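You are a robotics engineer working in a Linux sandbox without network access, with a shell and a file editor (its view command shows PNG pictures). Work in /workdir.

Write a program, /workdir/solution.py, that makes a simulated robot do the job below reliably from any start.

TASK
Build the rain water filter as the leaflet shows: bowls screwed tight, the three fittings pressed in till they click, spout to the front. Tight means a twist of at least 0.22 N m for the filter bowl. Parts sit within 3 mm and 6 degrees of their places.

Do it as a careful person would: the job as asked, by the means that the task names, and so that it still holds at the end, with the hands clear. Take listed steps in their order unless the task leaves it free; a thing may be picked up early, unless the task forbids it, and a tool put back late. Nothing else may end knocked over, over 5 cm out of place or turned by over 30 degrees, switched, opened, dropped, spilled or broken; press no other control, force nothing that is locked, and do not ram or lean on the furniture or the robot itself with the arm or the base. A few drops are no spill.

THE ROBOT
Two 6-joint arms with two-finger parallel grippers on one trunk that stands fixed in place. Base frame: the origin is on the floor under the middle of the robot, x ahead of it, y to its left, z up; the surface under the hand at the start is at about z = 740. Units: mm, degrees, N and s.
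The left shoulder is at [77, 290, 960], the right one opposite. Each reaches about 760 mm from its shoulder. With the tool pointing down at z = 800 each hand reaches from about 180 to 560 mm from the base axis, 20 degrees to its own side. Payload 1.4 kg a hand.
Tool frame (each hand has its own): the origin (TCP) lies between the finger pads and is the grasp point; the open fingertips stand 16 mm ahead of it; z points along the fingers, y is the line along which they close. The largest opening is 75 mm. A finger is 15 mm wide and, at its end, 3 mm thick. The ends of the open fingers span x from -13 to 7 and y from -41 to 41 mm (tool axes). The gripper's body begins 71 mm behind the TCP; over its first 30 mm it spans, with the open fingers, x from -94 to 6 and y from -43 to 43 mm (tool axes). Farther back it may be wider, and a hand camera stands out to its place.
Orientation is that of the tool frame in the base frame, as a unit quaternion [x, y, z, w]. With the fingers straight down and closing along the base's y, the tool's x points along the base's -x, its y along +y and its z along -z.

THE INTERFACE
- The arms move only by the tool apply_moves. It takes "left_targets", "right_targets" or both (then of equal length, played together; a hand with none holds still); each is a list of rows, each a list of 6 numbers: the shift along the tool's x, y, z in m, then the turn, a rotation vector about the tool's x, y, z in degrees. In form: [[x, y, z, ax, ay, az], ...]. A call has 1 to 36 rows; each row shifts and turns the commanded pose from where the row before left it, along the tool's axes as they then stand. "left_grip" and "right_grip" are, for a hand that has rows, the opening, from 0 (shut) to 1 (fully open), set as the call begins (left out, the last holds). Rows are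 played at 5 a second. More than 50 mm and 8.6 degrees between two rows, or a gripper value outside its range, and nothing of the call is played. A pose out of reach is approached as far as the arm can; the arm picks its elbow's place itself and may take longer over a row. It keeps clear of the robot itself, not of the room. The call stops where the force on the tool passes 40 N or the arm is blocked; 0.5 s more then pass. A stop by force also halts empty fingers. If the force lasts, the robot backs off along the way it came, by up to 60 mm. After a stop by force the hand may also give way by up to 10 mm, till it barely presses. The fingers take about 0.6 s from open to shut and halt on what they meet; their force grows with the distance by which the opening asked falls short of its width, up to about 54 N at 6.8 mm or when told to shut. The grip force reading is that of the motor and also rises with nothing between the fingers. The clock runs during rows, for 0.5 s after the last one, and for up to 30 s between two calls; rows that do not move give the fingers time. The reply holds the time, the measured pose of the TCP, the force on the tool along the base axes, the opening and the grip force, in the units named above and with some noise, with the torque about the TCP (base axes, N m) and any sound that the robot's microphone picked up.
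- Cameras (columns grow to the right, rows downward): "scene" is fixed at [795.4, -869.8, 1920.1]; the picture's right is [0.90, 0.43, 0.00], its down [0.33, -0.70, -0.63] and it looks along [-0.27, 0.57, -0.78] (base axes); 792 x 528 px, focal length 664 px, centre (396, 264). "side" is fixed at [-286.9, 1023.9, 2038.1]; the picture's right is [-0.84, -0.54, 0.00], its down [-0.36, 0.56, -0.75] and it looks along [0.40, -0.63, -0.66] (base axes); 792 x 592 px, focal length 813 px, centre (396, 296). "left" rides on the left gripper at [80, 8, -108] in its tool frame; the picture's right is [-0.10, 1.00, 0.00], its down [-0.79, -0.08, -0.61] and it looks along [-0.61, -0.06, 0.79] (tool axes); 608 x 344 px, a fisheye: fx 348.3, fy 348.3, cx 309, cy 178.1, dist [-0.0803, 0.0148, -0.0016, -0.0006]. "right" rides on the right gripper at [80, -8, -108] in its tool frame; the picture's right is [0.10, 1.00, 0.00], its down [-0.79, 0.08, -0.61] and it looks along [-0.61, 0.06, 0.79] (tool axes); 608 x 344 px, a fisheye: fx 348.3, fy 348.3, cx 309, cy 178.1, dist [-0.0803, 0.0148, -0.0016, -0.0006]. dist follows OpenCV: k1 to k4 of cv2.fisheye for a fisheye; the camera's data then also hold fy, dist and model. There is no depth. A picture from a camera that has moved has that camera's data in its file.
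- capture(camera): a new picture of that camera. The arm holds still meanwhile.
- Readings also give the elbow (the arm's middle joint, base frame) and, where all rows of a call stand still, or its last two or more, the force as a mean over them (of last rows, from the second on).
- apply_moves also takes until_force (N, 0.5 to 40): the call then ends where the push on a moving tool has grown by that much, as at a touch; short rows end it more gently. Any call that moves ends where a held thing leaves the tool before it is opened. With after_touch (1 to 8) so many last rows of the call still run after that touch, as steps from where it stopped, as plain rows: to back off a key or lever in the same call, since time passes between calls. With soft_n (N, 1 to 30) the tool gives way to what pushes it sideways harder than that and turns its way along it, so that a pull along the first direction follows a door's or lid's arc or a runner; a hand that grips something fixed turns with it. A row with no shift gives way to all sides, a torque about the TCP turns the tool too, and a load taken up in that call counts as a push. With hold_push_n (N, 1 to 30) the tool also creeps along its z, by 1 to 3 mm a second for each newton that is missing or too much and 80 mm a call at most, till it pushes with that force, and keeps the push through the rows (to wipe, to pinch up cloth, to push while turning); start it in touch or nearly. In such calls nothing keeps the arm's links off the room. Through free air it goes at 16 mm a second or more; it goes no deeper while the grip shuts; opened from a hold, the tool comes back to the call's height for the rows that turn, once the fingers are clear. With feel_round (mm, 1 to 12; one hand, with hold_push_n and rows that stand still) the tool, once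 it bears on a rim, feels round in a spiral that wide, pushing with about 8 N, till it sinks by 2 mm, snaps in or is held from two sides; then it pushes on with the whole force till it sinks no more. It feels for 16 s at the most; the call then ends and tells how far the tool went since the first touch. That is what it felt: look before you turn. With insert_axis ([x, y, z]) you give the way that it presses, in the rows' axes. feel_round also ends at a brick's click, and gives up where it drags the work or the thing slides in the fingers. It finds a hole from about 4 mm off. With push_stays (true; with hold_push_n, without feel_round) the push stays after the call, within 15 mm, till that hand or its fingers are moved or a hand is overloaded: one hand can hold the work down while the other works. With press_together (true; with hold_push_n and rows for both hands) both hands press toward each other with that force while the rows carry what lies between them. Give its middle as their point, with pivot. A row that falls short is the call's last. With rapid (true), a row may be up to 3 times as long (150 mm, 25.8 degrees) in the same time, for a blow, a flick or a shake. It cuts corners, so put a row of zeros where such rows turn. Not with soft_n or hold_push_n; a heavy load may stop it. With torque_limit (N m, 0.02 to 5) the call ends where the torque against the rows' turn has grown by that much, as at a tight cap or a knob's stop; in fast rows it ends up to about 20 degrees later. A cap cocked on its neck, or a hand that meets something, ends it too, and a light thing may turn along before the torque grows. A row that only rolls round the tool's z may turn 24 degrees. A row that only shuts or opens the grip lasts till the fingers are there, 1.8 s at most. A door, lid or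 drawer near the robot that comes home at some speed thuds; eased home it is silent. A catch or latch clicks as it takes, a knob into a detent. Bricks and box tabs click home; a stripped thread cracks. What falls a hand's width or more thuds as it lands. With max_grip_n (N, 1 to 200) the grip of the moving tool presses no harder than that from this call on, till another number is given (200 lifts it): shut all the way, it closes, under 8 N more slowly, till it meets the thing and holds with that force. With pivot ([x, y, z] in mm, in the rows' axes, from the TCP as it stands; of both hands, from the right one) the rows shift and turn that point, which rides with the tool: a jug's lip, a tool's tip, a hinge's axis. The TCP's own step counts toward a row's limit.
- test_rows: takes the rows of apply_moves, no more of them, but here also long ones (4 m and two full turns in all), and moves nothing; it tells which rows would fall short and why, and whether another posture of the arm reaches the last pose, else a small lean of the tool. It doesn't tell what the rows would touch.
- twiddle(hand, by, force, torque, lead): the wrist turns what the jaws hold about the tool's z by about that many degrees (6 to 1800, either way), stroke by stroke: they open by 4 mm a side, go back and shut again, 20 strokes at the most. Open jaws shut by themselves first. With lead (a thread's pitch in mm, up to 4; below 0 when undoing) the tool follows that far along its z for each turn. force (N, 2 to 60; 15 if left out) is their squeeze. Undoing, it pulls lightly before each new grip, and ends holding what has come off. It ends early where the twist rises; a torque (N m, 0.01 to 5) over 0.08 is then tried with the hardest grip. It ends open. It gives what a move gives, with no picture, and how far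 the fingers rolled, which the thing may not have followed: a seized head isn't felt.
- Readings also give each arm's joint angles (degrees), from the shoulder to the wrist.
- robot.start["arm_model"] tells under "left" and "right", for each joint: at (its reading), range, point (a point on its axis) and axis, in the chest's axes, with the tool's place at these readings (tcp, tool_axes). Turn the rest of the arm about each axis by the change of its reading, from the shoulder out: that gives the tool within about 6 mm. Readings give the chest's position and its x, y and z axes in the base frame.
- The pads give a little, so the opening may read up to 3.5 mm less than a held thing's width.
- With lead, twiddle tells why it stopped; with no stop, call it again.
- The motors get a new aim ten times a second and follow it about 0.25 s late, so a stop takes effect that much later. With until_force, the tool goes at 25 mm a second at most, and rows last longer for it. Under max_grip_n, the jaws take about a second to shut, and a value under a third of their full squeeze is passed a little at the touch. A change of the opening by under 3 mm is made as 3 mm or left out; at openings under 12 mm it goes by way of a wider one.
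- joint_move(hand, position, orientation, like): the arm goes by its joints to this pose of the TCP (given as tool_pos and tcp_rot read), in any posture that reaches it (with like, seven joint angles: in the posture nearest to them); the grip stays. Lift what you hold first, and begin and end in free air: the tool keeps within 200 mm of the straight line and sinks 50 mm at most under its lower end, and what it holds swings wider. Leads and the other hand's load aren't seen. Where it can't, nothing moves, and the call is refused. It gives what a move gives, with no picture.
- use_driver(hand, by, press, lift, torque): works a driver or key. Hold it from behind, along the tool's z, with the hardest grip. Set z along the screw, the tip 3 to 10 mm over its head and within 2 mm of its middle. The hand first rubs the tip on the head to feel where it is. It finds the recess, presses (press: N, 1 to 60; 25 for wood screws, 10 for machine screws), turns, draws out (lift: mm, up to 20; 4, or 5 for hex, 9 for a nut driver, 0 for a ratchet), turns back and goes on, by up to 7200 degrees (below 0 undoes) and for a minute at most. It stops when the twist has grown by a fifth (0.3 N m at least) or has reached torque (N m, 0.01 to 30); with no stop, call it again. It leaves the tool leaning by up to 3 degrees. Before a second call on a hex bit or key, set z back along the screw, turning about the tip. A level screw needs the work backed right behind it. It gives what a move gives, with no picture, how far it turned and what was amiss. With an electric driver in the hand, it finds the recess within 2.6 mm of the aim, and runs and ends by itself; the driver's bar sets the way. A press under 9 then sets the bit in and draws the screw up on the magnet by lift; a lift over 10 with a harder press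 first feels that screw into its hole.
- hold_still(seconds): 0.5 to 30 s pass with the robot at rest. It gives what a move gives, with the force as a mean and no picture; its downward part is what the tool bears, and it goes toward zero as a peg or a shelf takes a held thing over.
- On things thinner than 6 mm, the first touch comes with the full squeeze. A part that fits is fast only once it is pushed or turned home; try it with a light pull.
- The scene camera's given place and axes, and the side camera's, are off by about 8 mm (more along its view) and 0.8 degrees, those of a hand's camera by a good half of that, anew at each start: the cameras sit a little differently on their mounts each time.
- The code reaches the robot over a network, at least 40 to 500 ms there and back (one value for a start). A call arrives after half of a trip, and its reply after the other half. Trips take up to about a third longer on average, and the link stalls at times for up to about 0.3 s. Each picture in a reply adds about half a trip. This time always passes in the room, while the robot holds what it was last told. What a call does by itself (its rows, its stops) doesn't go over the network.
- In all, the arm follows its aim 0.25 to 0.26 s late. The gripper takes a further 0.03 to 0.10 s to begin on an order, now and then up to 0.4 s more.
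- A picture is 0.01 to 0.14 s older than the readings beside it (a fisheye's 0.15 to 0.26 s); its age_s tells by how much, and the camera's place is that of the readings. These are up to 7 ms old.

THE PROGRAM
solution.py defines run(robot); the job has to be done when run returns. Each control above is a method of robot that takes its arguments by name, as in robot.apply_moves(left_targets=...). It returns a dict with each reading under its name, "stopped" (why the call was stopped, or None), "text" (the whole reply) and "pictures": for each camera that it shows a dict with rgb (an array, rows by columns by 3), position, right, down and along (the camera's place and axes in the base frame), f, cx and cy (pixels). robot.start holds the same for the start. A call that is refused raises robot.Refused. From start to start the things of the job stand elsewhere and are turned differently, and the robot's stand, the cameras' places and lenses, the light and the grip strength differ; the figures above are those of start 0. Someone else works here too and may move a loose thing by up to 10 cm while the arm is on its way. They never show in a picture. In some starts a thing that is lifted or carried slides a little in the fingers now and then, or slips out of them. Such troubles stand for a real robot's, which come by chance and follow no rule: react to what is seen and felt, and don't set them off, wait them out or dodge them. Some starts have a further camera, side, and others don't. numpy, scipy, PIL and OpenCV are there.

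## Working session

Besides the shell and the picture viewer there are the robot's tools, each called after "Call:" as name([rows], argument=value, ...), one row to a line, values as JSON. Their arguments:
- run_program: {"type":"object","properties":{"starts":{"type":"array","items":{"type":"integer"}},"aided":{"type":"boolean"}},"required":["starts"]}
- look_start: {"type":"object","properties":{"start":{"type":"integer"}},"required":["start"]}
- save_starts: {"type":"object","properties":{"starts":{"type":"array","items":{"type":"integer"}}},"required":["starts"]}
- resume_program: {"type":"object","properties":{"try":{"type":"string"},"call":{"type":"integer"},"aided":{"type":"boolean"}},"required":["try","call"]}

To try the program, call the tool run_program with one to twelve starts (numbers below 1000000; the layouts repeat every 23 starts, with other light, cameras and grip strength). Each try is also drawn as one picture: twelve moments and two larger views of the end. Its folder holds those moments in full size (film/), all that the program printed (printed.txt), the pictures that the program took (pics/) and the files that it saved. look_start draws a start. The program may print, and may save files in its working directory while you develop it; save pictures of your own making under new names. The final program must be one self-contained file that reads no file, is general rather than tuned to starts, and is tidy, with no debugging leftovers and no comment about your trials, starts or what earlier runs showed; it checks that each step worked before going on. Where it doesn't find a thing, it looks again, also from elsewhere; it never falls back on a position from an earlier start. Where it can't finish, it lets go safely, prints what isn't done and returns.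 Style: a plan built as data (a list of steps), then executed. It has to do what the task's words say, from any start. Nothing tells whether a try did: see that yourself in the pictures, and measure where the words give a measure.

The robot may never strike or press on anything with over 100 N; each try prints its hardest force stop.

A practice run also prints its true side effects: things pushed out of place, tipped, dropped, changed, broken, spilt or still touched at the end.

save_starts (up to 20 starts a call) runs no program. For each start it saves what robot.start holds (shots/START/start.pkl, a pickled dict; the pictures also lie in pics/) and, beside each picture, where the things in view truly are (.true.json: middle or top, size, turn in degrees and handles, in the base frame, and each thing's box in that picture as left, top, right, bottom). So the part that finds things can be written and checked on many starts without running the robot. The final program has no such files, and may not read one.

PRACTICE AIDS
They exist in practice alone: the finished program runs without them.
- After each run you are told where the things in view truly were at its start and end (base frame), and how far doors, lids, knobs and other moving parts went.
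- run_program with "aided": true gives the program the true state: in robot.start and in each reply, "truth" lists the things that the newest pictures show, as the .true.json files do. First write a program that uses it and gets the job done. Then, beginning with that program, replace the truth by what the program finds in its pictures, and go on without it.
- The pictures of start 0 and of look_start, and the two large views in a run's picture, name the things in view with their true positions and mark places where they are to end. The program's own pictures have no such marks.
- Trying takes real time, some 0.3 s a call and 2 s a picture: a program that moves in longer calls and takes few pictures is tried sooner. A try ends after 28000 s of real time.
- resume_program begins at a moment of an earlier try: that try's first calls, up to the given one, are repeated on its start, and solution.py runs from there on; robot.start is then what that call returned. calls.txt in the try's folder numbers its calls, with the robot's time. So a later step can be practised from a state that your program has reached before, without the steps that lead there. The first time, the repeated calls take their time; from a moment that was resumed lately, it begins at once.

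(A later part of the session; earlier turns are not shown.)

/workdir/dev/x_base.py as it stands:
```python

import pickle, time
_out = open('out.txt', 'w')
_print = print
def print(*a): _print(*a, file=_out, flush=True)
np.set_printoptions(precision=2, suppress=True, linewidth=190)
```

```bash
cd /workdir; ls; ls src dev runs; wc -l src/*.py dev/*.py; cat mk.sh
```

```text
dev
mk.sh
pics
runs
shots
solution.py
src
start0
v
dev:
V.npy
_all.py
carve.py
carve2.py
data.py
e1.py
e2.py
e3.py
e4.py
e5.py
e6.py
e7.py
e8.py
e_arm.py
e_phys.py
err1.py
err2.py
err3.py
exp_base.py
fing.py
fit1.py
fit2.py
fit3.py
fit_005_start13.pkl
fit_005_start14.pkl
fit_005_start2.pkl
fit_006_start14.pkl
kin.py
lib.py
mont.py
p1.py
p2.py
poses_005_start13.pkl
poses_005_start14.pkl
poses_005_start2.pkl
poses_006_start14.pkl
t1.py
t2.py
t3.py
t4.py
t5.py
truth.py
views.pkl
vis.py
x_base.py
zoom.py

runs:
002_start1
004_start0
005_start13
005_start14
005_start2
006_start14
007_start13
008_start14
009_start14
010_start0
010_start10
010_start6
011_start11
011_start16
011_start20
011_start22
011_start7
011_start8
012_start13

src:
a_geometry.py
b_shapes.py
c_things.py
d_vision.py
e_arm.py
f_cell.py
   174 src/a_geometry.py
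   148 src/b_shapes.py
    40 src/c_things.py
   285 src/d_vision.py
   136 src/e_arm.py
   223 src/f_cell.py
  1006 dev/_all.py
    19 dev/carve.py
    25 dev/carve2.py
     9 dev/data.py
    24 dev/e1.py
    35 dev/e2.py
    61 dev/e3.py
    46 dev/e4.py
    27 dev/e5.py
    35 dev/e6.py
    30 dev/e7.py
    30 dev/e8.py
    24 dev/e_arm.py
    57 dev/e_phys.py
    36 dev/err1.py
    30 dev/err2.py
    41 dev/err3.py
    75 dev/exp_base.py
    54 dev/fing.py
   100 dev/fit1.py
    97 dev/fit2.py
    17 dev/fit3.py
   101 dev/kin.py
    33 dev/lib.py
    13 dev/mont.py
    14 dev/p1.py
    13 dev/p2.py
    13 dev/t1.py
    17 dev/t2.py
    13 dev/t3.py
     8 dev/t4.py
     7 dev/t5.py
    13 dev/truth.py
   147 dev/vis.py
     6 dev/x_base.py
    12 dev/zoom.py
  3294 total
#!/bin/bash
cd /workdir; cat src/*.py dev/x_base.py "$@" > solution.py; python3 -m py_compile solution.py && rm -rf __pycache__
```

```bash
cd /workdir; cat src/a_geometry.py src/b_shapes.py src/c_things.py
```

```text
"""Builds the rain water filter: seals, cartridges, bowls, then the three fittings.

Lengths are in mm and angles in degrees. A pose is a 4 x 4 matrix; most helpers also take stacks of them.
"""
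import math
from dataclasses import dataclass, field

import cv2
import numpy as np
from scipy.spatial import ConvexHull
from scipy.spatial.transform import Rotation

TABLE = 740.0
UP = np.array([0.0, 0.0, 1.0])


class Trouble(Exception):
    """A step did not work out; it may be tried again."""


# ---------------------------------------------------------------- geometry

def norm(v):
    return np.linalg.norm(v, axis=-1)


def unit(v):
    return np.asarray(v, float) / (norm(v)[..., None] + 1e-12)


def wrap(angle):
    return (angle + 180) % 360 - 180


def shift(x, y=None, z=None):
    p = np.asarray(x, float) if y is None else np.stack(np.broadcast_arrays(x, y, z), -1)
    T = np.tile(np.eye(4), p.shape[:-1] + (1, 1))
    T[..., :3, 3] = p
    return T


def turn(axis, angle):
    a = np.radians(angle)
    i, j = (axis + 1) % 3, (axis + 2) % 3
    T = np.tile(np.eye(4), a.shape + (1, 1))
    T[..., i, i] = T[..., j, j] = np.cos(a)
    T[..., j, i] = np.sin(a)
    T[..., i, j] = -np.sin(a)
    return T


def rx(angle):
    return turn(0, angle)


def ry(angle):
    return turn(1, angle)


def rz(angle):
    return turn(2, angle)


def inv(T):
    out = np.array(T, float)
    out[..., :3, :3] = np.swapaxes(T[..., :3, :3], -1, -2)
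    out[..., :3, 3] = -np.einsum('...ij,...j->...i', out[..., :3, :3], T[..., :3, 3])
    return out


def apply(T, points):
    points = np.asarray(points, float)
    if points.ndim == 1:
        return T[..., :3, :3] @ points + T[..., :3, 3]
    return points @ np.swapaxes(T[..., :3, :3], -1, -2) + T[..., None, :3, 3]


def twist(x):
    """The pose for a shift and a rotation vector."""
    T = np.eye(4)
    T[:3, :3] = cv2.Rodrigues(np.radians(np.asarray(x[3:6], float)))[0]
    T[:3, 3] = x[:3]
    return T


def untwist(T):
    return np.r_[T[:3, 3], Rotation.from_matrix(T[:3, :3]).as_rotvec(degrees=True)]


def blend(A, B, share):
    return A @ twist(untwist(inv(A) @ B) * share)


def angle_between(a, b):
    return np.degrees(np.arccos(np.clip(np.sum(unit(a) * unit(b), -1), -1, 1)))


def heading(v):
    return np.degrees(np.arctan2(v[..., 1], v[..., 0]))


def frame(origin, z, x=(1.0, 0.0, 0.0)):
    """The pose at origin with this z axis and its x axis as near to x as can be."""
    z = unit(z)
    y = np.cross(z, x)
    y = unit(y if norm(y) > 1e-6 else np.cross(z, (0.0, 0.6, 0.8)))
    T = shift(origin)
    T[:3, :3] = np.c_[np.cross(y, z), y, z]
    return T


def grid(*axes):
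    return [a.ravel() for a in np.meshgrid(*axes, indexing='ij')]


# ---------------------------------------------------------------- kinematics

SIDE = {'left': 1.0, 'right': -1.0}
Q_LOW = np.array([-148.0, -88, 2, -88, 2, -118])
Q_HIGH = np.array([173.0, 118, 175, 88, 178, 118])
DOWN = ry(180.0)
WRIST = np.array([-44.0, 0.0, -166.3])


def links(hand, q):
    """The frames of the six joints and of the tool."""
    s = SIDE[hand]
    q = np.moveaxis(np.asarray(q, float), -1, 0)
    out = [shift(60, 300 * s, 960) @ rz(-s * q[0])]
    for move in (shift(20, 0, 0) @ ry(q[1]), shift(0, 0, 264) @ ry(q[2] - 90), shift(245, 0, 60) @ ry(q[3] - 90),
                 shift(0, 0, -74) @ rx(s * (q[4] - 90)), rz(s * q[5]), shift(WRIST) @ DOWN):
        out.append(out[-1] @ move)
    return out


def forward(hand, q):
    return links(hand, q)[-1]


def jacobian(hand, q):
    """The tool's shift (mm) and turn (rad) in the base axes for a radian of each joint."""
    s, L = SIDE[hand], np.array(links(hand, q))
    axes = L[np.arange(6), :3, [2, 1, 1, 1, 0, 2]] * np.array([-s, 1, 1, 1, s, s])[:, None]
    return np.vstack([np.cross(axes, L[6, :3, 3] - L[:6, :3, 3]).T, axes.T])


def inverse(hand, T):
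    """The joint angles for tool poses; not a number where they are out of reach."""
    s = SIDE[hand]
    w = apply(T, WRIST) - (60, 300 * s, 960)
    swing = heading(w)
    M = rz(-swing) @ T @ DOWN
    pitch = np.arctan2(M[..., 0, 2], M[..., 2, 2])
    r = norm(w[..., :2]) - 20 + 74 * np.sin(pitch)
    z = w[..., 2] + 74 * np.cos(pitch)
    upper, fore = 264.0, math.hypot(245, 60)
    c = (r * r + z * z - upper ** 2 - fore ** 2) / (2 * upper * fore)
    bend = np.arccos(np.where(np.abs(c) <= 1, c, np.nan))
    shoulder = np.degrees(np.arctan2(r, z) - np.arctan2(fore * np.sin(bend), upper + fore * np.cos(bend)))
    elbow = np.degrees(bend + math.atan2(60, 245))
    return np.stack([-s * swing, shoulder, elbow, wrap(np.degrees(pitch) + 180 - shoulder - elbow),
                     90 - s * np.degrees(np.arcsin(np.clip(M[..., 1, 2], -1, 1))),
                     s * np.degrees(np.arctan2(M[..., 1, 0], M[..., 1, 1]))], -1)


def leeway(q):
    """How far a posture is from a joint's end or the stretched elbow."""
    room = np.minimum(np.minimum(q - Q_LOW, Q_HIGH - q).min(-1), (q[..., 2] - 25) / 2)
    return np.nan_to_num(room, nan=-99.0)


def tool_pose(point, azimuth, tilt):
    """Fingers closing level, pointing down and by tilt towards the azimuth."""
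    return shift(point) @ rz(azimuth) @ ry(-np.asarray(tilt, float)) @ DOWN


# ---------------------------------------------------------------- shapes

class Piece:
    """A convex piece of a thing, with its colour."""

    def __init__(self, colour, points):
        self.colour = colour
        self.points = np.asarray(points, float)
        hull = ConvexHull(self.points)
        _, first, face = np.unique(np.round(hull.equations, 3) + 0.0, axis=0, return_index=True, return_inverse=True)
        face = face.ravel()
        self.normals, self.offsets = hull.equations[first, :3], hull.equations[first, 3]
        self.edges = np.array([(*np.delete(corners, k), face[i], face[j])
                               for i, corners in enumerate(hull.simplices)
                               for k, j in enumerate(hull.neighbors[i]) if face[i] < face[j]])
        self.middle = self.points.mean(0)
        self.radius = norm(self.points - self.middle).max()

    def hit(self, eye, rays):
        """The distance along each ray to the piece; infinite where the ray misses it."""
        out = np.full(len(rays), np.inf)
        to = self.middle - eye
        near = np.nonzero(to @ to - (rays @ to) ** 2 < self.radius ** 2)[0]
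        if len(near):
            slope = rays[near] @ self.normals.T
            t = -(self.normals @ eye + self.offsets) / np.where(np.abs(slope) < 1e-9, 1e-9, slope)
            enter = np.where(slope < 0, t, 0).max(1)
            leave = np.where(slope >= 0, t, np.inf).min(1)
            out[near] = np.where(enter < leave, enter, np.inf)
        return out

    def rim(self, eye):
        """The edges that make up the silhouette: their first ends and their spans."""
        facing = self.normals @ eye + self.offsets > 0
        e = self.edges[facing[self.edges[:, 2]] != facing[self.edges[:, 3]]]
        return self.points[e[:, 0]], self.points[e[:, 1]] - self.points[e[:, 0]]

    def outline(self, eye, spacing):
        """Evenly spaced points of the silhouette, with the way out at each."""
        start, span = self.rim(eye)
        length = norm(span)
        ends = np.cumsum(length)
        s = np.arange(spacing / 2, length.sum(), spacing)
        k = np.searchsorted(ends, s)
        points = start[k] + span[k] * (1 - (ends[k] - s) / length[k])[:, None]
        out = unit(np.cross(span[k], points - eye))
        return points, out * np.sign(np.sum(out * (points - self.middle), 1))[:, None]

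    def polygon(self, eye):
        """The silhouette's points in their order."""
        start, span = self.rim(eye)
        shares = np.linspace(0, 1, 2 + int(self.radius / norm(self.middle - eye) * 10))
        points = (start + span * shares[:, None, None]).reshape(-1, 3)
        return points[np.argsort(heading(apply(inv(frame(eye, self.middle - eye)), points)))]


def prism(colour, radius, low, high, top=None, at=(0, 0), sides=24):
    a = np.radians(np.arange(sides) * 360 / sides)
    ring = np.c_[np.cos(a), np.sin(a)] * (1 if sides < 12 else 1 + (math.pi / sides) ** 2 / 3)
    return Piece(colour, [[*(p * r + at), z] for r, z in ((radius, low), (top or radius, high)) for p in ring])


def block(colour, xs, ys, zs):
    return Piece(colour, np.transpose(grid(xs, ys, zs)))


def first_hit(scene, rays):
    """For rays from a camera and (pieces, pose in the camera) pairs: the number and colour of the nearest piece."""
    colours, reach = ['table'], [np.full(len(rays), 1e8)]
    for pieces, T in scene:
        eye, local = inv(T)[:3, 3], rays @ T[:3, :3]
        colours += [p.colour for p in pieces]
        reach += [p.hit(eye, local) for p in pieces]
    nearest = np.argmin(reach, 0)
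    return nearest - 1, np.array(colours)[nearest]


class Lens:
    def __init__(self, picture):
        self.size = np.array(picture['rgb'].shape[1::-1])
        self.focal = np.array([picture['f'], picture.get('fy', picture['f'])])
        self.centre = np.array([picture['cx'], picture['cy']]) - 0.5
        self.angles = np.linspace(0, 1.4, 1500)
        if picture.get('model') == 'fisheye':
            self.radii = self.angles * np.polyval([*picture['dist'][::-1], 1], self.angles ** 2)
        else:
            self.radii = np.tan(self.angles)

    def project(self, points):
        r = np.maximum(norm(points[..., :2]), 1e-9)
        angle = np.arctan2(r, points[..., 2])
        d = np.interp(angle, self.angles, self.radii) + np.maximum(angle - self.angles[-1], 0)
        return points[..., :2] * (d / r)[..., None] * self.focal + self.centre

    def rays(self, pixels):
        m = (np.asarray(pixels, float) - self.centre) / self.focal
        d = np.maximum(norm(m), 1e-9)
        angle = np.interp(d, self.radii, self.angles)
        return np.concatenate([m * (np.sin(angle) / d)[..., None], np.cos(angle)[..., None]], -1)

    def inside(self, pixels, border=0):
        return ((pixels >= border) & (pixels <= self.size - 1 - border)).all(-1)

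    def borders(self, pieces, T, others=(), spacing=4.0):
        """The colour borders that a thing at T shows: points, normals in the picture, colours inside and outside."""
        eye = inv(T)[:3, 3]
        parts = [p.outline(eye, spacing * norm(p.middle - eye) / self.focal[0]) for p in pieces]
        owner = np.repeat(np.arange(len(parts)), [len(p[0]) for p in parts])
        points, out = (np.vstack(a) for a in zip(*parts))
        seen, out = apply(T, points), out @ T[:3, :3].T
        pixels = self.project(seen)
        along = self.project(seen + 0.1 * np.cross(out, unit(seen))) - pixels
        normals = unit(along[:, ::-1] * (1, -1))
        normals *= np.sign(np.sum(normals * (self.project(seen + 0.1 * out) - pixels), 1))[:, None]
        keep = self.inside(pixels, 4)
        points, owner, pixels, normals = points[keep], owner[keep], pixels[keep], normals[keep]
        probes = np.vstack([pixels + d * normals for d in (-0.4, -2, 0.4, 2)])
        number, colour = (a.reshape(4, -1) for a in first_hit([(pieces, T), *others], self.rays(probes)))
        keep = (number[0] == owner) & (colour[0] == colour[1]) & (colour[2] == colour[3]) & (colour[0] != colour[2])
        return points[keep], normals[keep], colour[0][keep], colour[2][keep], owner[keep]


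def sample(image, pixels):
    u, v = np.moveaxis(pixels.astype(np.float32), -1, 0)
    return cv2.remap(image, u.copy(), v.copy(), cv2.INTER_LINEAR, borderMode=cv2.BORDER_REPLICATE)


def pick(image, pixels):
    u, v = np.moveaxis(np.clip(np.round(pixels), 0, np.array(image.shape[1::-1]) - 1).astype(int), -1, 0)
    return image[v, u]


def ramp(x, low, high):
    return np.clip((x - low) / (high - low), 0, 1).astype(np.float32)


def stated_pose(picture):
    u, _, v = np.linalg.svd(np.transpose([picture['right'], picture['down'], picture['along']]))
    T = shift(picture['position'])
    T[:3, :3] = u @ v
    return T


def nominal_mount(hand):
    s = SIDE[hand]
    return frame((80, 8 * s, -108), (-0.606, -0.0625 * s, 0.793), (-0.1028 * s, 1, 0))


# ---------------------------------------------------------------- the things

DECK = 32.8
PORT_TOP = 45.9
NECK_TOP = DECK + 14
NECKS = (85.0, -10.0, -105.0)
PORTS = {'hose tail': 197.0, 'gauge': 150.0, 'spout': -178.0}
LABEL_OFFSET, LABEL_HEIGHT = 27.5, 18.1


def manifold_pieces():
    body = Piece('blue', [[x * (42 - a), y * (215 - b), z] for x in (1, -1) for y in (1, -1) for a, b, z in
                          ((0, 3, 2), (3, 0, 2), (0, 3, DECK - 3), (3, 0, DECK - 3), (3, 3, DECK))])
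    pieces = [body, block('plate', (-52, 52), (-218, 218), (0, 2))]
    for y in PORTS.values():
        pieces += [prism('grey', 10.9, DECK - 1, PORT_TOP, at=(0, y)),
                   prism('hole', 4.9, PORT_TOP, PORT_TOP + 0.05, at=(0, y), sides=16)]
    for y, colour in zip(NECKS, ('white', 'black', 'orange')):
        pieces += [prism('blue', 23, DECK - 1, NECK_TOP, at=(0, y)),
                   block(colour, (-42.05, -42), y + LABEL_OFFSET + np.array([-6.45, 6.45]), (9.7, 26.6))]
    return pieces


# Each row is a section of a finger: z, its two ends in x, then how far it stands out inside and outside at these ends.
FINGER = np.array([[16, 6.7, -5.4, 0.06, 0.03, 2.85, 2.5], [-9.6, 6.4, -26.1, 0.08, 0.37, 7.4, 4],
                   [-48, 8, -63.4, 2.2, 3.6, 21.35, 10], [-60, 9.7, -92, 4, 2.1, 23.35, 20]])


def finger_sections(opening):
    """The corners of both fingers, by finger, section and corner."""
    return np.array([[[[x, side * (opening / 2 + y), z] for x, y in ((near, a), (far, b), (far, d), (near, c))]
                      for z, near, far, a, b, c, d in FINGER] for side in (1, -1)])


def gripper_pieces(opening):
    fingers = [Piece('dark', f[k:k + 2].reshape(-1, 3)) for f in finger_sections(opening) for k in range(3)]
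    half = max(opening / 2 + 27, 52)
    return fingers + [block('dark', (-93, 11), (-half, half), (-75, -57))]
```

```bash
cd /workdir; cat src/d_vision.py
```

```text
# ---------------------------------------------------------------- pictures

# How much a pixel has a colour, from its red, green and blue as shares of the table's.
COLOURS = {
    'blue': lambda r, g, b: ramp((b - r) / (b + r + 0.03), 0.32, 0.5),
    'grey': lambda r, g, b: ramp((b - r) / (b + r + 0.03), 0.5, 0.32) * ramp(g, 0.26, 0.52),
    'hole': lambda r, g, b: ramp(g, 0.58, 0.35),
    'dark': lambda r, g, b: ramp(np.maximum(r, b), 0.75, 0.45),
    'black': lambda r, g, b: ramp(np.maximum(r, b), 0.6, 0.36),
    'white': lambda r, g, b: ramp(r, 0.5, 0.9),
    'orange': lambda r, g, b: ramp((r - b) / (r + b + 0.03), 0.2, 0.5),
}


class Shot:
    """A picture with the pose of its camera."""

    def __init__(self, picture, pose, tints):
        self.lens, self.pose = Lens(picture), pose
        rgb = picture['rgb'].astype(np.float32)
        some = rgb[::3, ::3].reshape(-1, 3) + 1
        top = some.max(1)
        some = some[(top - some.min(1) < 0.4 * top) & (some[:, 0] > some[:, 2]) & (top > 75)]
        if len(some) < 100:
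            raise Trouble('the picture shows no table')
        tints.append(np.median(some / some[:, 1:2], 0))
        tint = np.median(tints, 0)
        apart = norm(some / some[:, 1:2] - tint)
        self.raw = rgb / (tint * np.median(some[apart <= max(0.06, np.percentile(apart, 10)), 1])).astype(np.float32)
        self.soft = cv2.GaussianBlur(self.raw, (0, 0), 0.7)
        self.blind = np.zeros(rgb.shape[:2], np.uint8)
        self.maps = {}

    def map(self, colour):
        if colour not in self.maps:
            self.maps[colour] = COLOURS[colour](*np.moveaxis(self.soft, 2, 0))
        return self.maps[colour]

    def pixels(self, points):
        return self.lens.project(apply(inv(self.pose), points))

    def sees(self, points, border=4):
        pixels = self.pixels(points)
        return self.lens.inside(pixels, border) & (pick(self.blind, pixels) == 0)

    def paint(self, canvas, piece, T, value, corner=(0, 0)):
        """Fills the piece's silhouette; T is its pose in the camera."""
        points = apply(T, piece.polygon(inv(T)[:3, 3]))
        if len(points) and points[:, 2].max() > 0:
            cv2.fillPoly(canvas, [np.round((self.lens.project(points) - corner) * 8).astype(np.int32)], value, shift=3)

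    def hide(self, pieces, T):
        for piece in pieces:
            self.paint(self.blind, piece, T, 1)
        self.blind = cv2.dilate(self.blind, np.ones((5, 5), np.uint8))

    def step_along(self, colour, pixels, normals, radius, blind=True):
        """How far along each normal the colour ends, and whether such an end is there."""
        s = np.arange(-radius - 2.5, radius + 2.51, 0.5)
        line = pixels[:, None] + s[:, None] * normals[:, None]
        total = np.cumsum(sample(self.map(colour), line), 1)
        drop = (2 * total[:, 5:-5] - total[:, :-10] - total[:, 10:]) / 5
        if blind:
            hidden = np.cumsum(sample(self.blind, line), 1)
            drop[hidden[:, 10:] > hidden[:, :-10]] = 0
        s = s[5:-5] + 0.25
        best = np.argmax(drop * (1 - 0.4 * (s / (radius + 1)) ** 2), 1)
        offset, found = s[best], drop[np.arange(len(best)), best] > 0.35
        across = normals[:, None, ::-1] * (1, -1)
        for _ in range(2):
            line = pixels[:, None] + (offset[:, None] + np.arange(-3, 3.01, 0.5))[..., None] * normals[:, None]
            profile = sum(sample(self.raw, line + a * across) for a in (-1, 0, 1))
            outer = profile[:, -2:].mean(1)
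            contrast = profile[:, :2].mean(1) - outer
            share = np.einsum('nsk,nk->ns', profile - outer[:, None], contrast) / (norm(contrast) ** 2 + 1e-6)[:, None]
            offset = offset + np.clip(share[:, 2:-2].sum(1) * 0.5 - 2.25, -1.5, 1.5)
        return offset, found & (np.abs(offset) < radius + 1)

    def match(self, pieces, T, radius, others=(), wanted=None, blind=True):
        """Pairs the borders of a thing at T (in the camera) with the picture's."""
        points, normals, inner, outer, _ = self.lens.borders(pieces, T, others)
        pixels = self.lens.project(apply(T, points))
        use = np.isin(inner, list(COLOURS))
        if blind:
            use &= pick(self.blind, pixels) == 0
        if wanted:
            use &= wanted(points, inner, outer)
        found = np.zeros(len(points), bool)
        for colour in set(inner[use]):
            k = use & (inner == colour)
            offset, found[k] = self.step_along(colour, pixels[k], normals[k], radius, blind)
            pixels[k] += offset[:, None] * normals[k]
        return Edges(self.lens, points[found], normals[found], pixels[found], int(use.sum()))


@dataclass
class Edges:
    """Points of a thing, and where the picture has them across their borders."""
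    lens: Lens
    points: np.ndarray
    normals: np.ndarray
    pixels: np.ndarray
    expected: int

    def errors(self, T):
        return np.sum((self.lens.project(apply(T, self.points)) - self.pixels) * self.normals, 1)

    def agreeing(self, T):
        return int(np.sum(np.abs(self.errors(T)) < 1.2))

    def equations(self, T, pivot, scale):
        """The normal equations for twisting the thing about the pivot; both poses are in the camera."""
        errors = self.errors(T)
        slope = np.transpose([(self.errors(shift(0.01 * axis) @ T) - errors) / 0.01 for axis in pivot[:3, :3].T])
        J = np.c_[slope, np.radians(np.cross(apply(inv(pivot) @ T, self.points), slope))]
        weight = 0.25 / (scale ** 2 + errors ** 2)
        return J.T @ (J * weight[:, None]), J.T @ (weight * errors)


def align(views, pose, spread, radii, start=None, sense=1):
    """Moves a pose (whose errors have this covariance) till borders fit.

    Each view is a function of the pose, which gives the thing's and the pivot's poses in its camera, and a function
    that matches borders there; sense is -1 where the pose is the camera's. Returns the pose, the pictures' normal equations, the borders that agree and expected.
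    """
    stiffness, best = np.linalg.inv(spread), pose if start is None else start
    for radius in radii:
        matches = [match(place(best)[0], radius) for place, match in views]
        for scale in (radius / 2, radius / 3, radius / 4):
            parts = [m.equations(*place(best), max(scale, 0.5)) for m, (place, _) in zip(matches, views)]
            H, g = sum(p[0] for p in parts), sense * sum(p[1] for p in parts)
            step = -np.linalg.solve(H + stiffness, g + stiffness @ untwist(inv(pose) @ best))
            best, g = best @ twist(step), g + H @ step
    agreeing = sum(m.agreeing(place(best)[0]) for m, (place, _) in zip(matches, views))
    return best, H, g, agreeing, sum(m.expected for m in matches)


def spread_of(*sigmas):
    return np.diag(np.repeat(np.array(sigmas, float), 6 // len(sigmas)) ** 2)


def plan_view(shot, colour, height, xs, ys):
    """How much each point of a level plane shows this colour; nought where it is not in view."""
    points = np.stack(np.broadcast_arrays(xs[None], ys[:, None], height), -1)
    return sample(shot.map(colour), shot.pixels(points)) * shot.sees(points)


def find_manifold(shots):
    """The manifold's pose, roughly, from cameras that are only roughly known."""
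    cell = 5.0
    xs, ys = np.arange(100, 1000, cell), np.arange(-800, 800, cell)
    blue = sum(plan_view(s, 'blue', TABLE + 25, xs, ys) for s in shots)
    u, v = np.meshgrid(np.arange(-130, 131, cell), np.arange(-270, 271, cell))
    best = (0.0, None)
    for yaw in range(-20, 21, 4):
        x, y, _ = np.abs(np.moveaxis(apply(rz(-yaw), np.dstack([u, v, 0 * u])), -1, 0))
        shape = np.where((x < 45) & (y < 218), 1, np.where((x > 75) | (y > 235), -0.3, 0)).astype(np.float32)
        fit = cv2.matchTemplate(blue.astype(np.float32), shape, cv2.TM_CCORR) / np.sum(shape > 0) * (1 - abs(yaw) / 100)
        row, column = np.unravel_index(fit.argmax(), fit.shape)
        if fit.max() > max(best[0], 0.4):
            best = (fit.max(), shift(xs[column] + 130, ys[row] + 270, TABLE) @ rz(yaw))
    return best[1]


def aim_at_manifold(shot, body, pose):
    """The camera's pose, turned so that the manifold's body covers the picture's blue."""
    pad, size = 25, shot.lens.size // 4
    blue = cv2.resize((2 * shot.map('blue') - 1) * (shot.blind == 0), tuple(size), interpolation=cv2.INTER_AREA)
    rays = shot.lens.rays(np.dstack(np.meshgrid(*[np.arange(-pad, n + pad) * 4 + 1.5 for n in size])).reshape(-1, 2))
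    best = (-np.inf, None)
    for roll in (-6, -3, 0, 3, 6):
        T = inv(pose) @ shot.pose @ rz(roll)
        covered = np.isfinite(body.hit(T[:3, 3], rays @ T[:3, :3].T)).reshape(size[::-1] + 2 * pad)
        fit = cv2.matchTemplate(covered.astype(np.float32), blue.astype(np.float32), cv2.TM_CCORR)
        down, right = np.degrees((np.array(np.unravel_index(fit.argmax(), fit.shape)) - pad) * 4 / shot.lens.focal[0])
        if fit.max() > best[0]:
            best = (fit.max(), shot.pose @ rz(roll) @ ry(right) @ rx(-down))
    return best[1]


class Calibration:
    """Where an arm's tool and camera truly are, for given joint readings, learnt from pictures.

    The unknowns are a shift and lean of the arm's foot, the joints' offsets and the twist of the camera's mount.
    """
    PRIOR = np.array([25, 25, 15, 0.6, 1.5, 3, 1, 1, 3, 2, 3, 3, 3, 6, 0.4, 0.4, 0.4])
    PLAY = np.array([-0.19, -0.07, -0.03, -0.05, -0.08, -0.05])
    SCATTER = spread_of(0.6, 0.12)
    MIDDLE = shift(450, 0, 800)

    def __init__(self, hand):
        self.hand, self.values, self.spread = hand, np.zeros(17), np.diag(self.PRIOR ** 2)
        self.sightings, self.finger_sightings = [], []

    def foot(self, values):
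        return self.MIDDLE @ twist(np.r_[values[:5], 0]) @ inv(self.MIDDLE)

    def mount(self, values=None):
        return nominal_mount(self.hand) @ twist((self.values if values is None else values)[11:])

    def tool(self, q, values=None):
        values = self.values if values is None else values
        return self.foot(values) @ forward(self.hand, q + values[5:11])

    def joints(self, T):
        return inverse(self.hand, inv(self.foot(self.values)) @ T) - self.values[5:11]

    def handle(self, q, values=None):
        """A frame near the tool that is fixed to the camera."""
        return self.tool(q, values) @ self.mount(values) @ inv(nominal_mount(self.hand))

    def slopes(self, q, poses):
        """How far the handles lie from the poses, and how that changes with the unknowns."""
        def apart(values):
            T = inv(poses) @ self.handle(q, values)
            return np.c_[T[:, :3, 3], Rotation.from_matrix(T[:, :3, :3]).as_rotvec(degrees=True)]
        now = apart(self.values)
        return now, np.stack([(apart(self.values + d) - now) / 0.01 for d in 0.01 * np.eye(17)], -1)

    @staticmethod
    def loosened(H, g, scatter):
        keep = np.linalg.inv(np.eye(6) + H @ scatter)
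        return keep @ H, keep @ g

    def solve(self):
        for _ in range(2):
            H, g = np.diag(self.PRIOR ** -2.0), self.values / self.PRIOR ** 2
            for mount, Hk, gk in self.finger_sightings:
                H[11:, 11:] += Hk
                g[11:] += gk + Hk @ untwist(inv(mount) @ self.mount())
            if self.sightings:
                q, poses, Hs, gs = (np.array(a) for a in zip(*self.sightings))
                apart, J = self.slopes(q, poses)
                pull = gs + np.einsum('nij,nj->ni', Hs, apart)
                misfit = np.einsum('ni,nij,nj->n', pull, np.linalg.inv(Hs + 1e-3 * np.eye(6)), pull)
                trust = 1 / (1 + misfit / max(15, 3 * np.median(misfit)))
                H += np.einsum('n,nia,nij,njb->ab', trust, J, Hs, J, optimize=True)
                g += np.einsum('n,nia,ni->a', trust, J, pull)
            self.spread = np.linalg.inv(H)
            self.values = self.values - self.spread @ g

    def learn_mount(self, shot, opening):
        """Fits the camera's mount to the fingers in its picture."""
        fingers = gripper_pieces(opening)
        view = (lambda mount: (inv(mount), np.eye(4)),
                lambda T, radius: shot.match(fingers, T, radius, wanted=lambda p, *_: p[:, 2] > -54, blind=False))
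        mount, H, g, agreeing, expected = align([view], nominal_mount(self.hand), spread_of(*self.PRIOR[11:]),
                                                (25, 16, 10, 6, 3, 2), self.mount(), -1)
        if agreeing > 0.5 * expected:
            self.finger_sightings.append((mount, *self.loosened(H, g, spread_of(0.3, 0.1))))
            self.solve()

    def camera(self, q, sighting=None):
        """The camera's pose, with what its own picture says about it."""
        handle = self.handle(q)
        if sighting:
            _, pose, H, g = sighting
            handle = handle @ twist(-self.SCATTER @ (g + H @ untwist(inv(pose) @ handle)))
        return handle @ nominal_mount(self.hand)

    def learn(self, shot, q, manifold, others=()):
        """Fits the camera's pose to the manifold in its picture; returns the sighting, if there is one."""
        def wanted(points, inner, outer):
            return np.where(inner == 'blue', (points[:, 2] > 5) & (points[:, 2] < DECK + 0.1) & (outer == 'table'),
                            (inner == 'hole') | (outer == 'blue'))

        def match(T, radius):
            camera = manifold.pose @ inv(T)
            return shot.match(manifold.pieces, T, radius, [(p, inv(camera) @ at) for p, at in others], wanted)

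        mount, handle = nominal_mount(self.hand), self.handle(q)
        J = self.slopes(q[None], handle[None])[1][0]
        spread = J @ self.spread @ J.T + self.SCATTER
        doubt = math.sqrt(np.trace(spread[:3, :3])) + 4 * math.sqrt(np.trace(spread[3:, 3:]))
        start = aim_at_manifold(shot, manifold.pieces[0], manifold.pose) @ inv(mount) if doubt > 12 else handle
        view = (lambda P: (inv(P @ mount) @ manifold.pose, inv(mount)), match)
        radii = (20, 14, 9, 6, 3, 2) if doubt > 12 else (10, 6, 3, 2) if doubt > 4 else (6, 3, 2)
        handle, H, g, agreeing, expected = align([view], handle, 4 * spread, radii, start, -1)
        if agreeing < max(30, 0.55 * expected):
            return None
        self.sightings.append((q, handle, *self.loosened(H, g, self.SCATTER)))
        self.solve()
        return self.sightings[-1]
```

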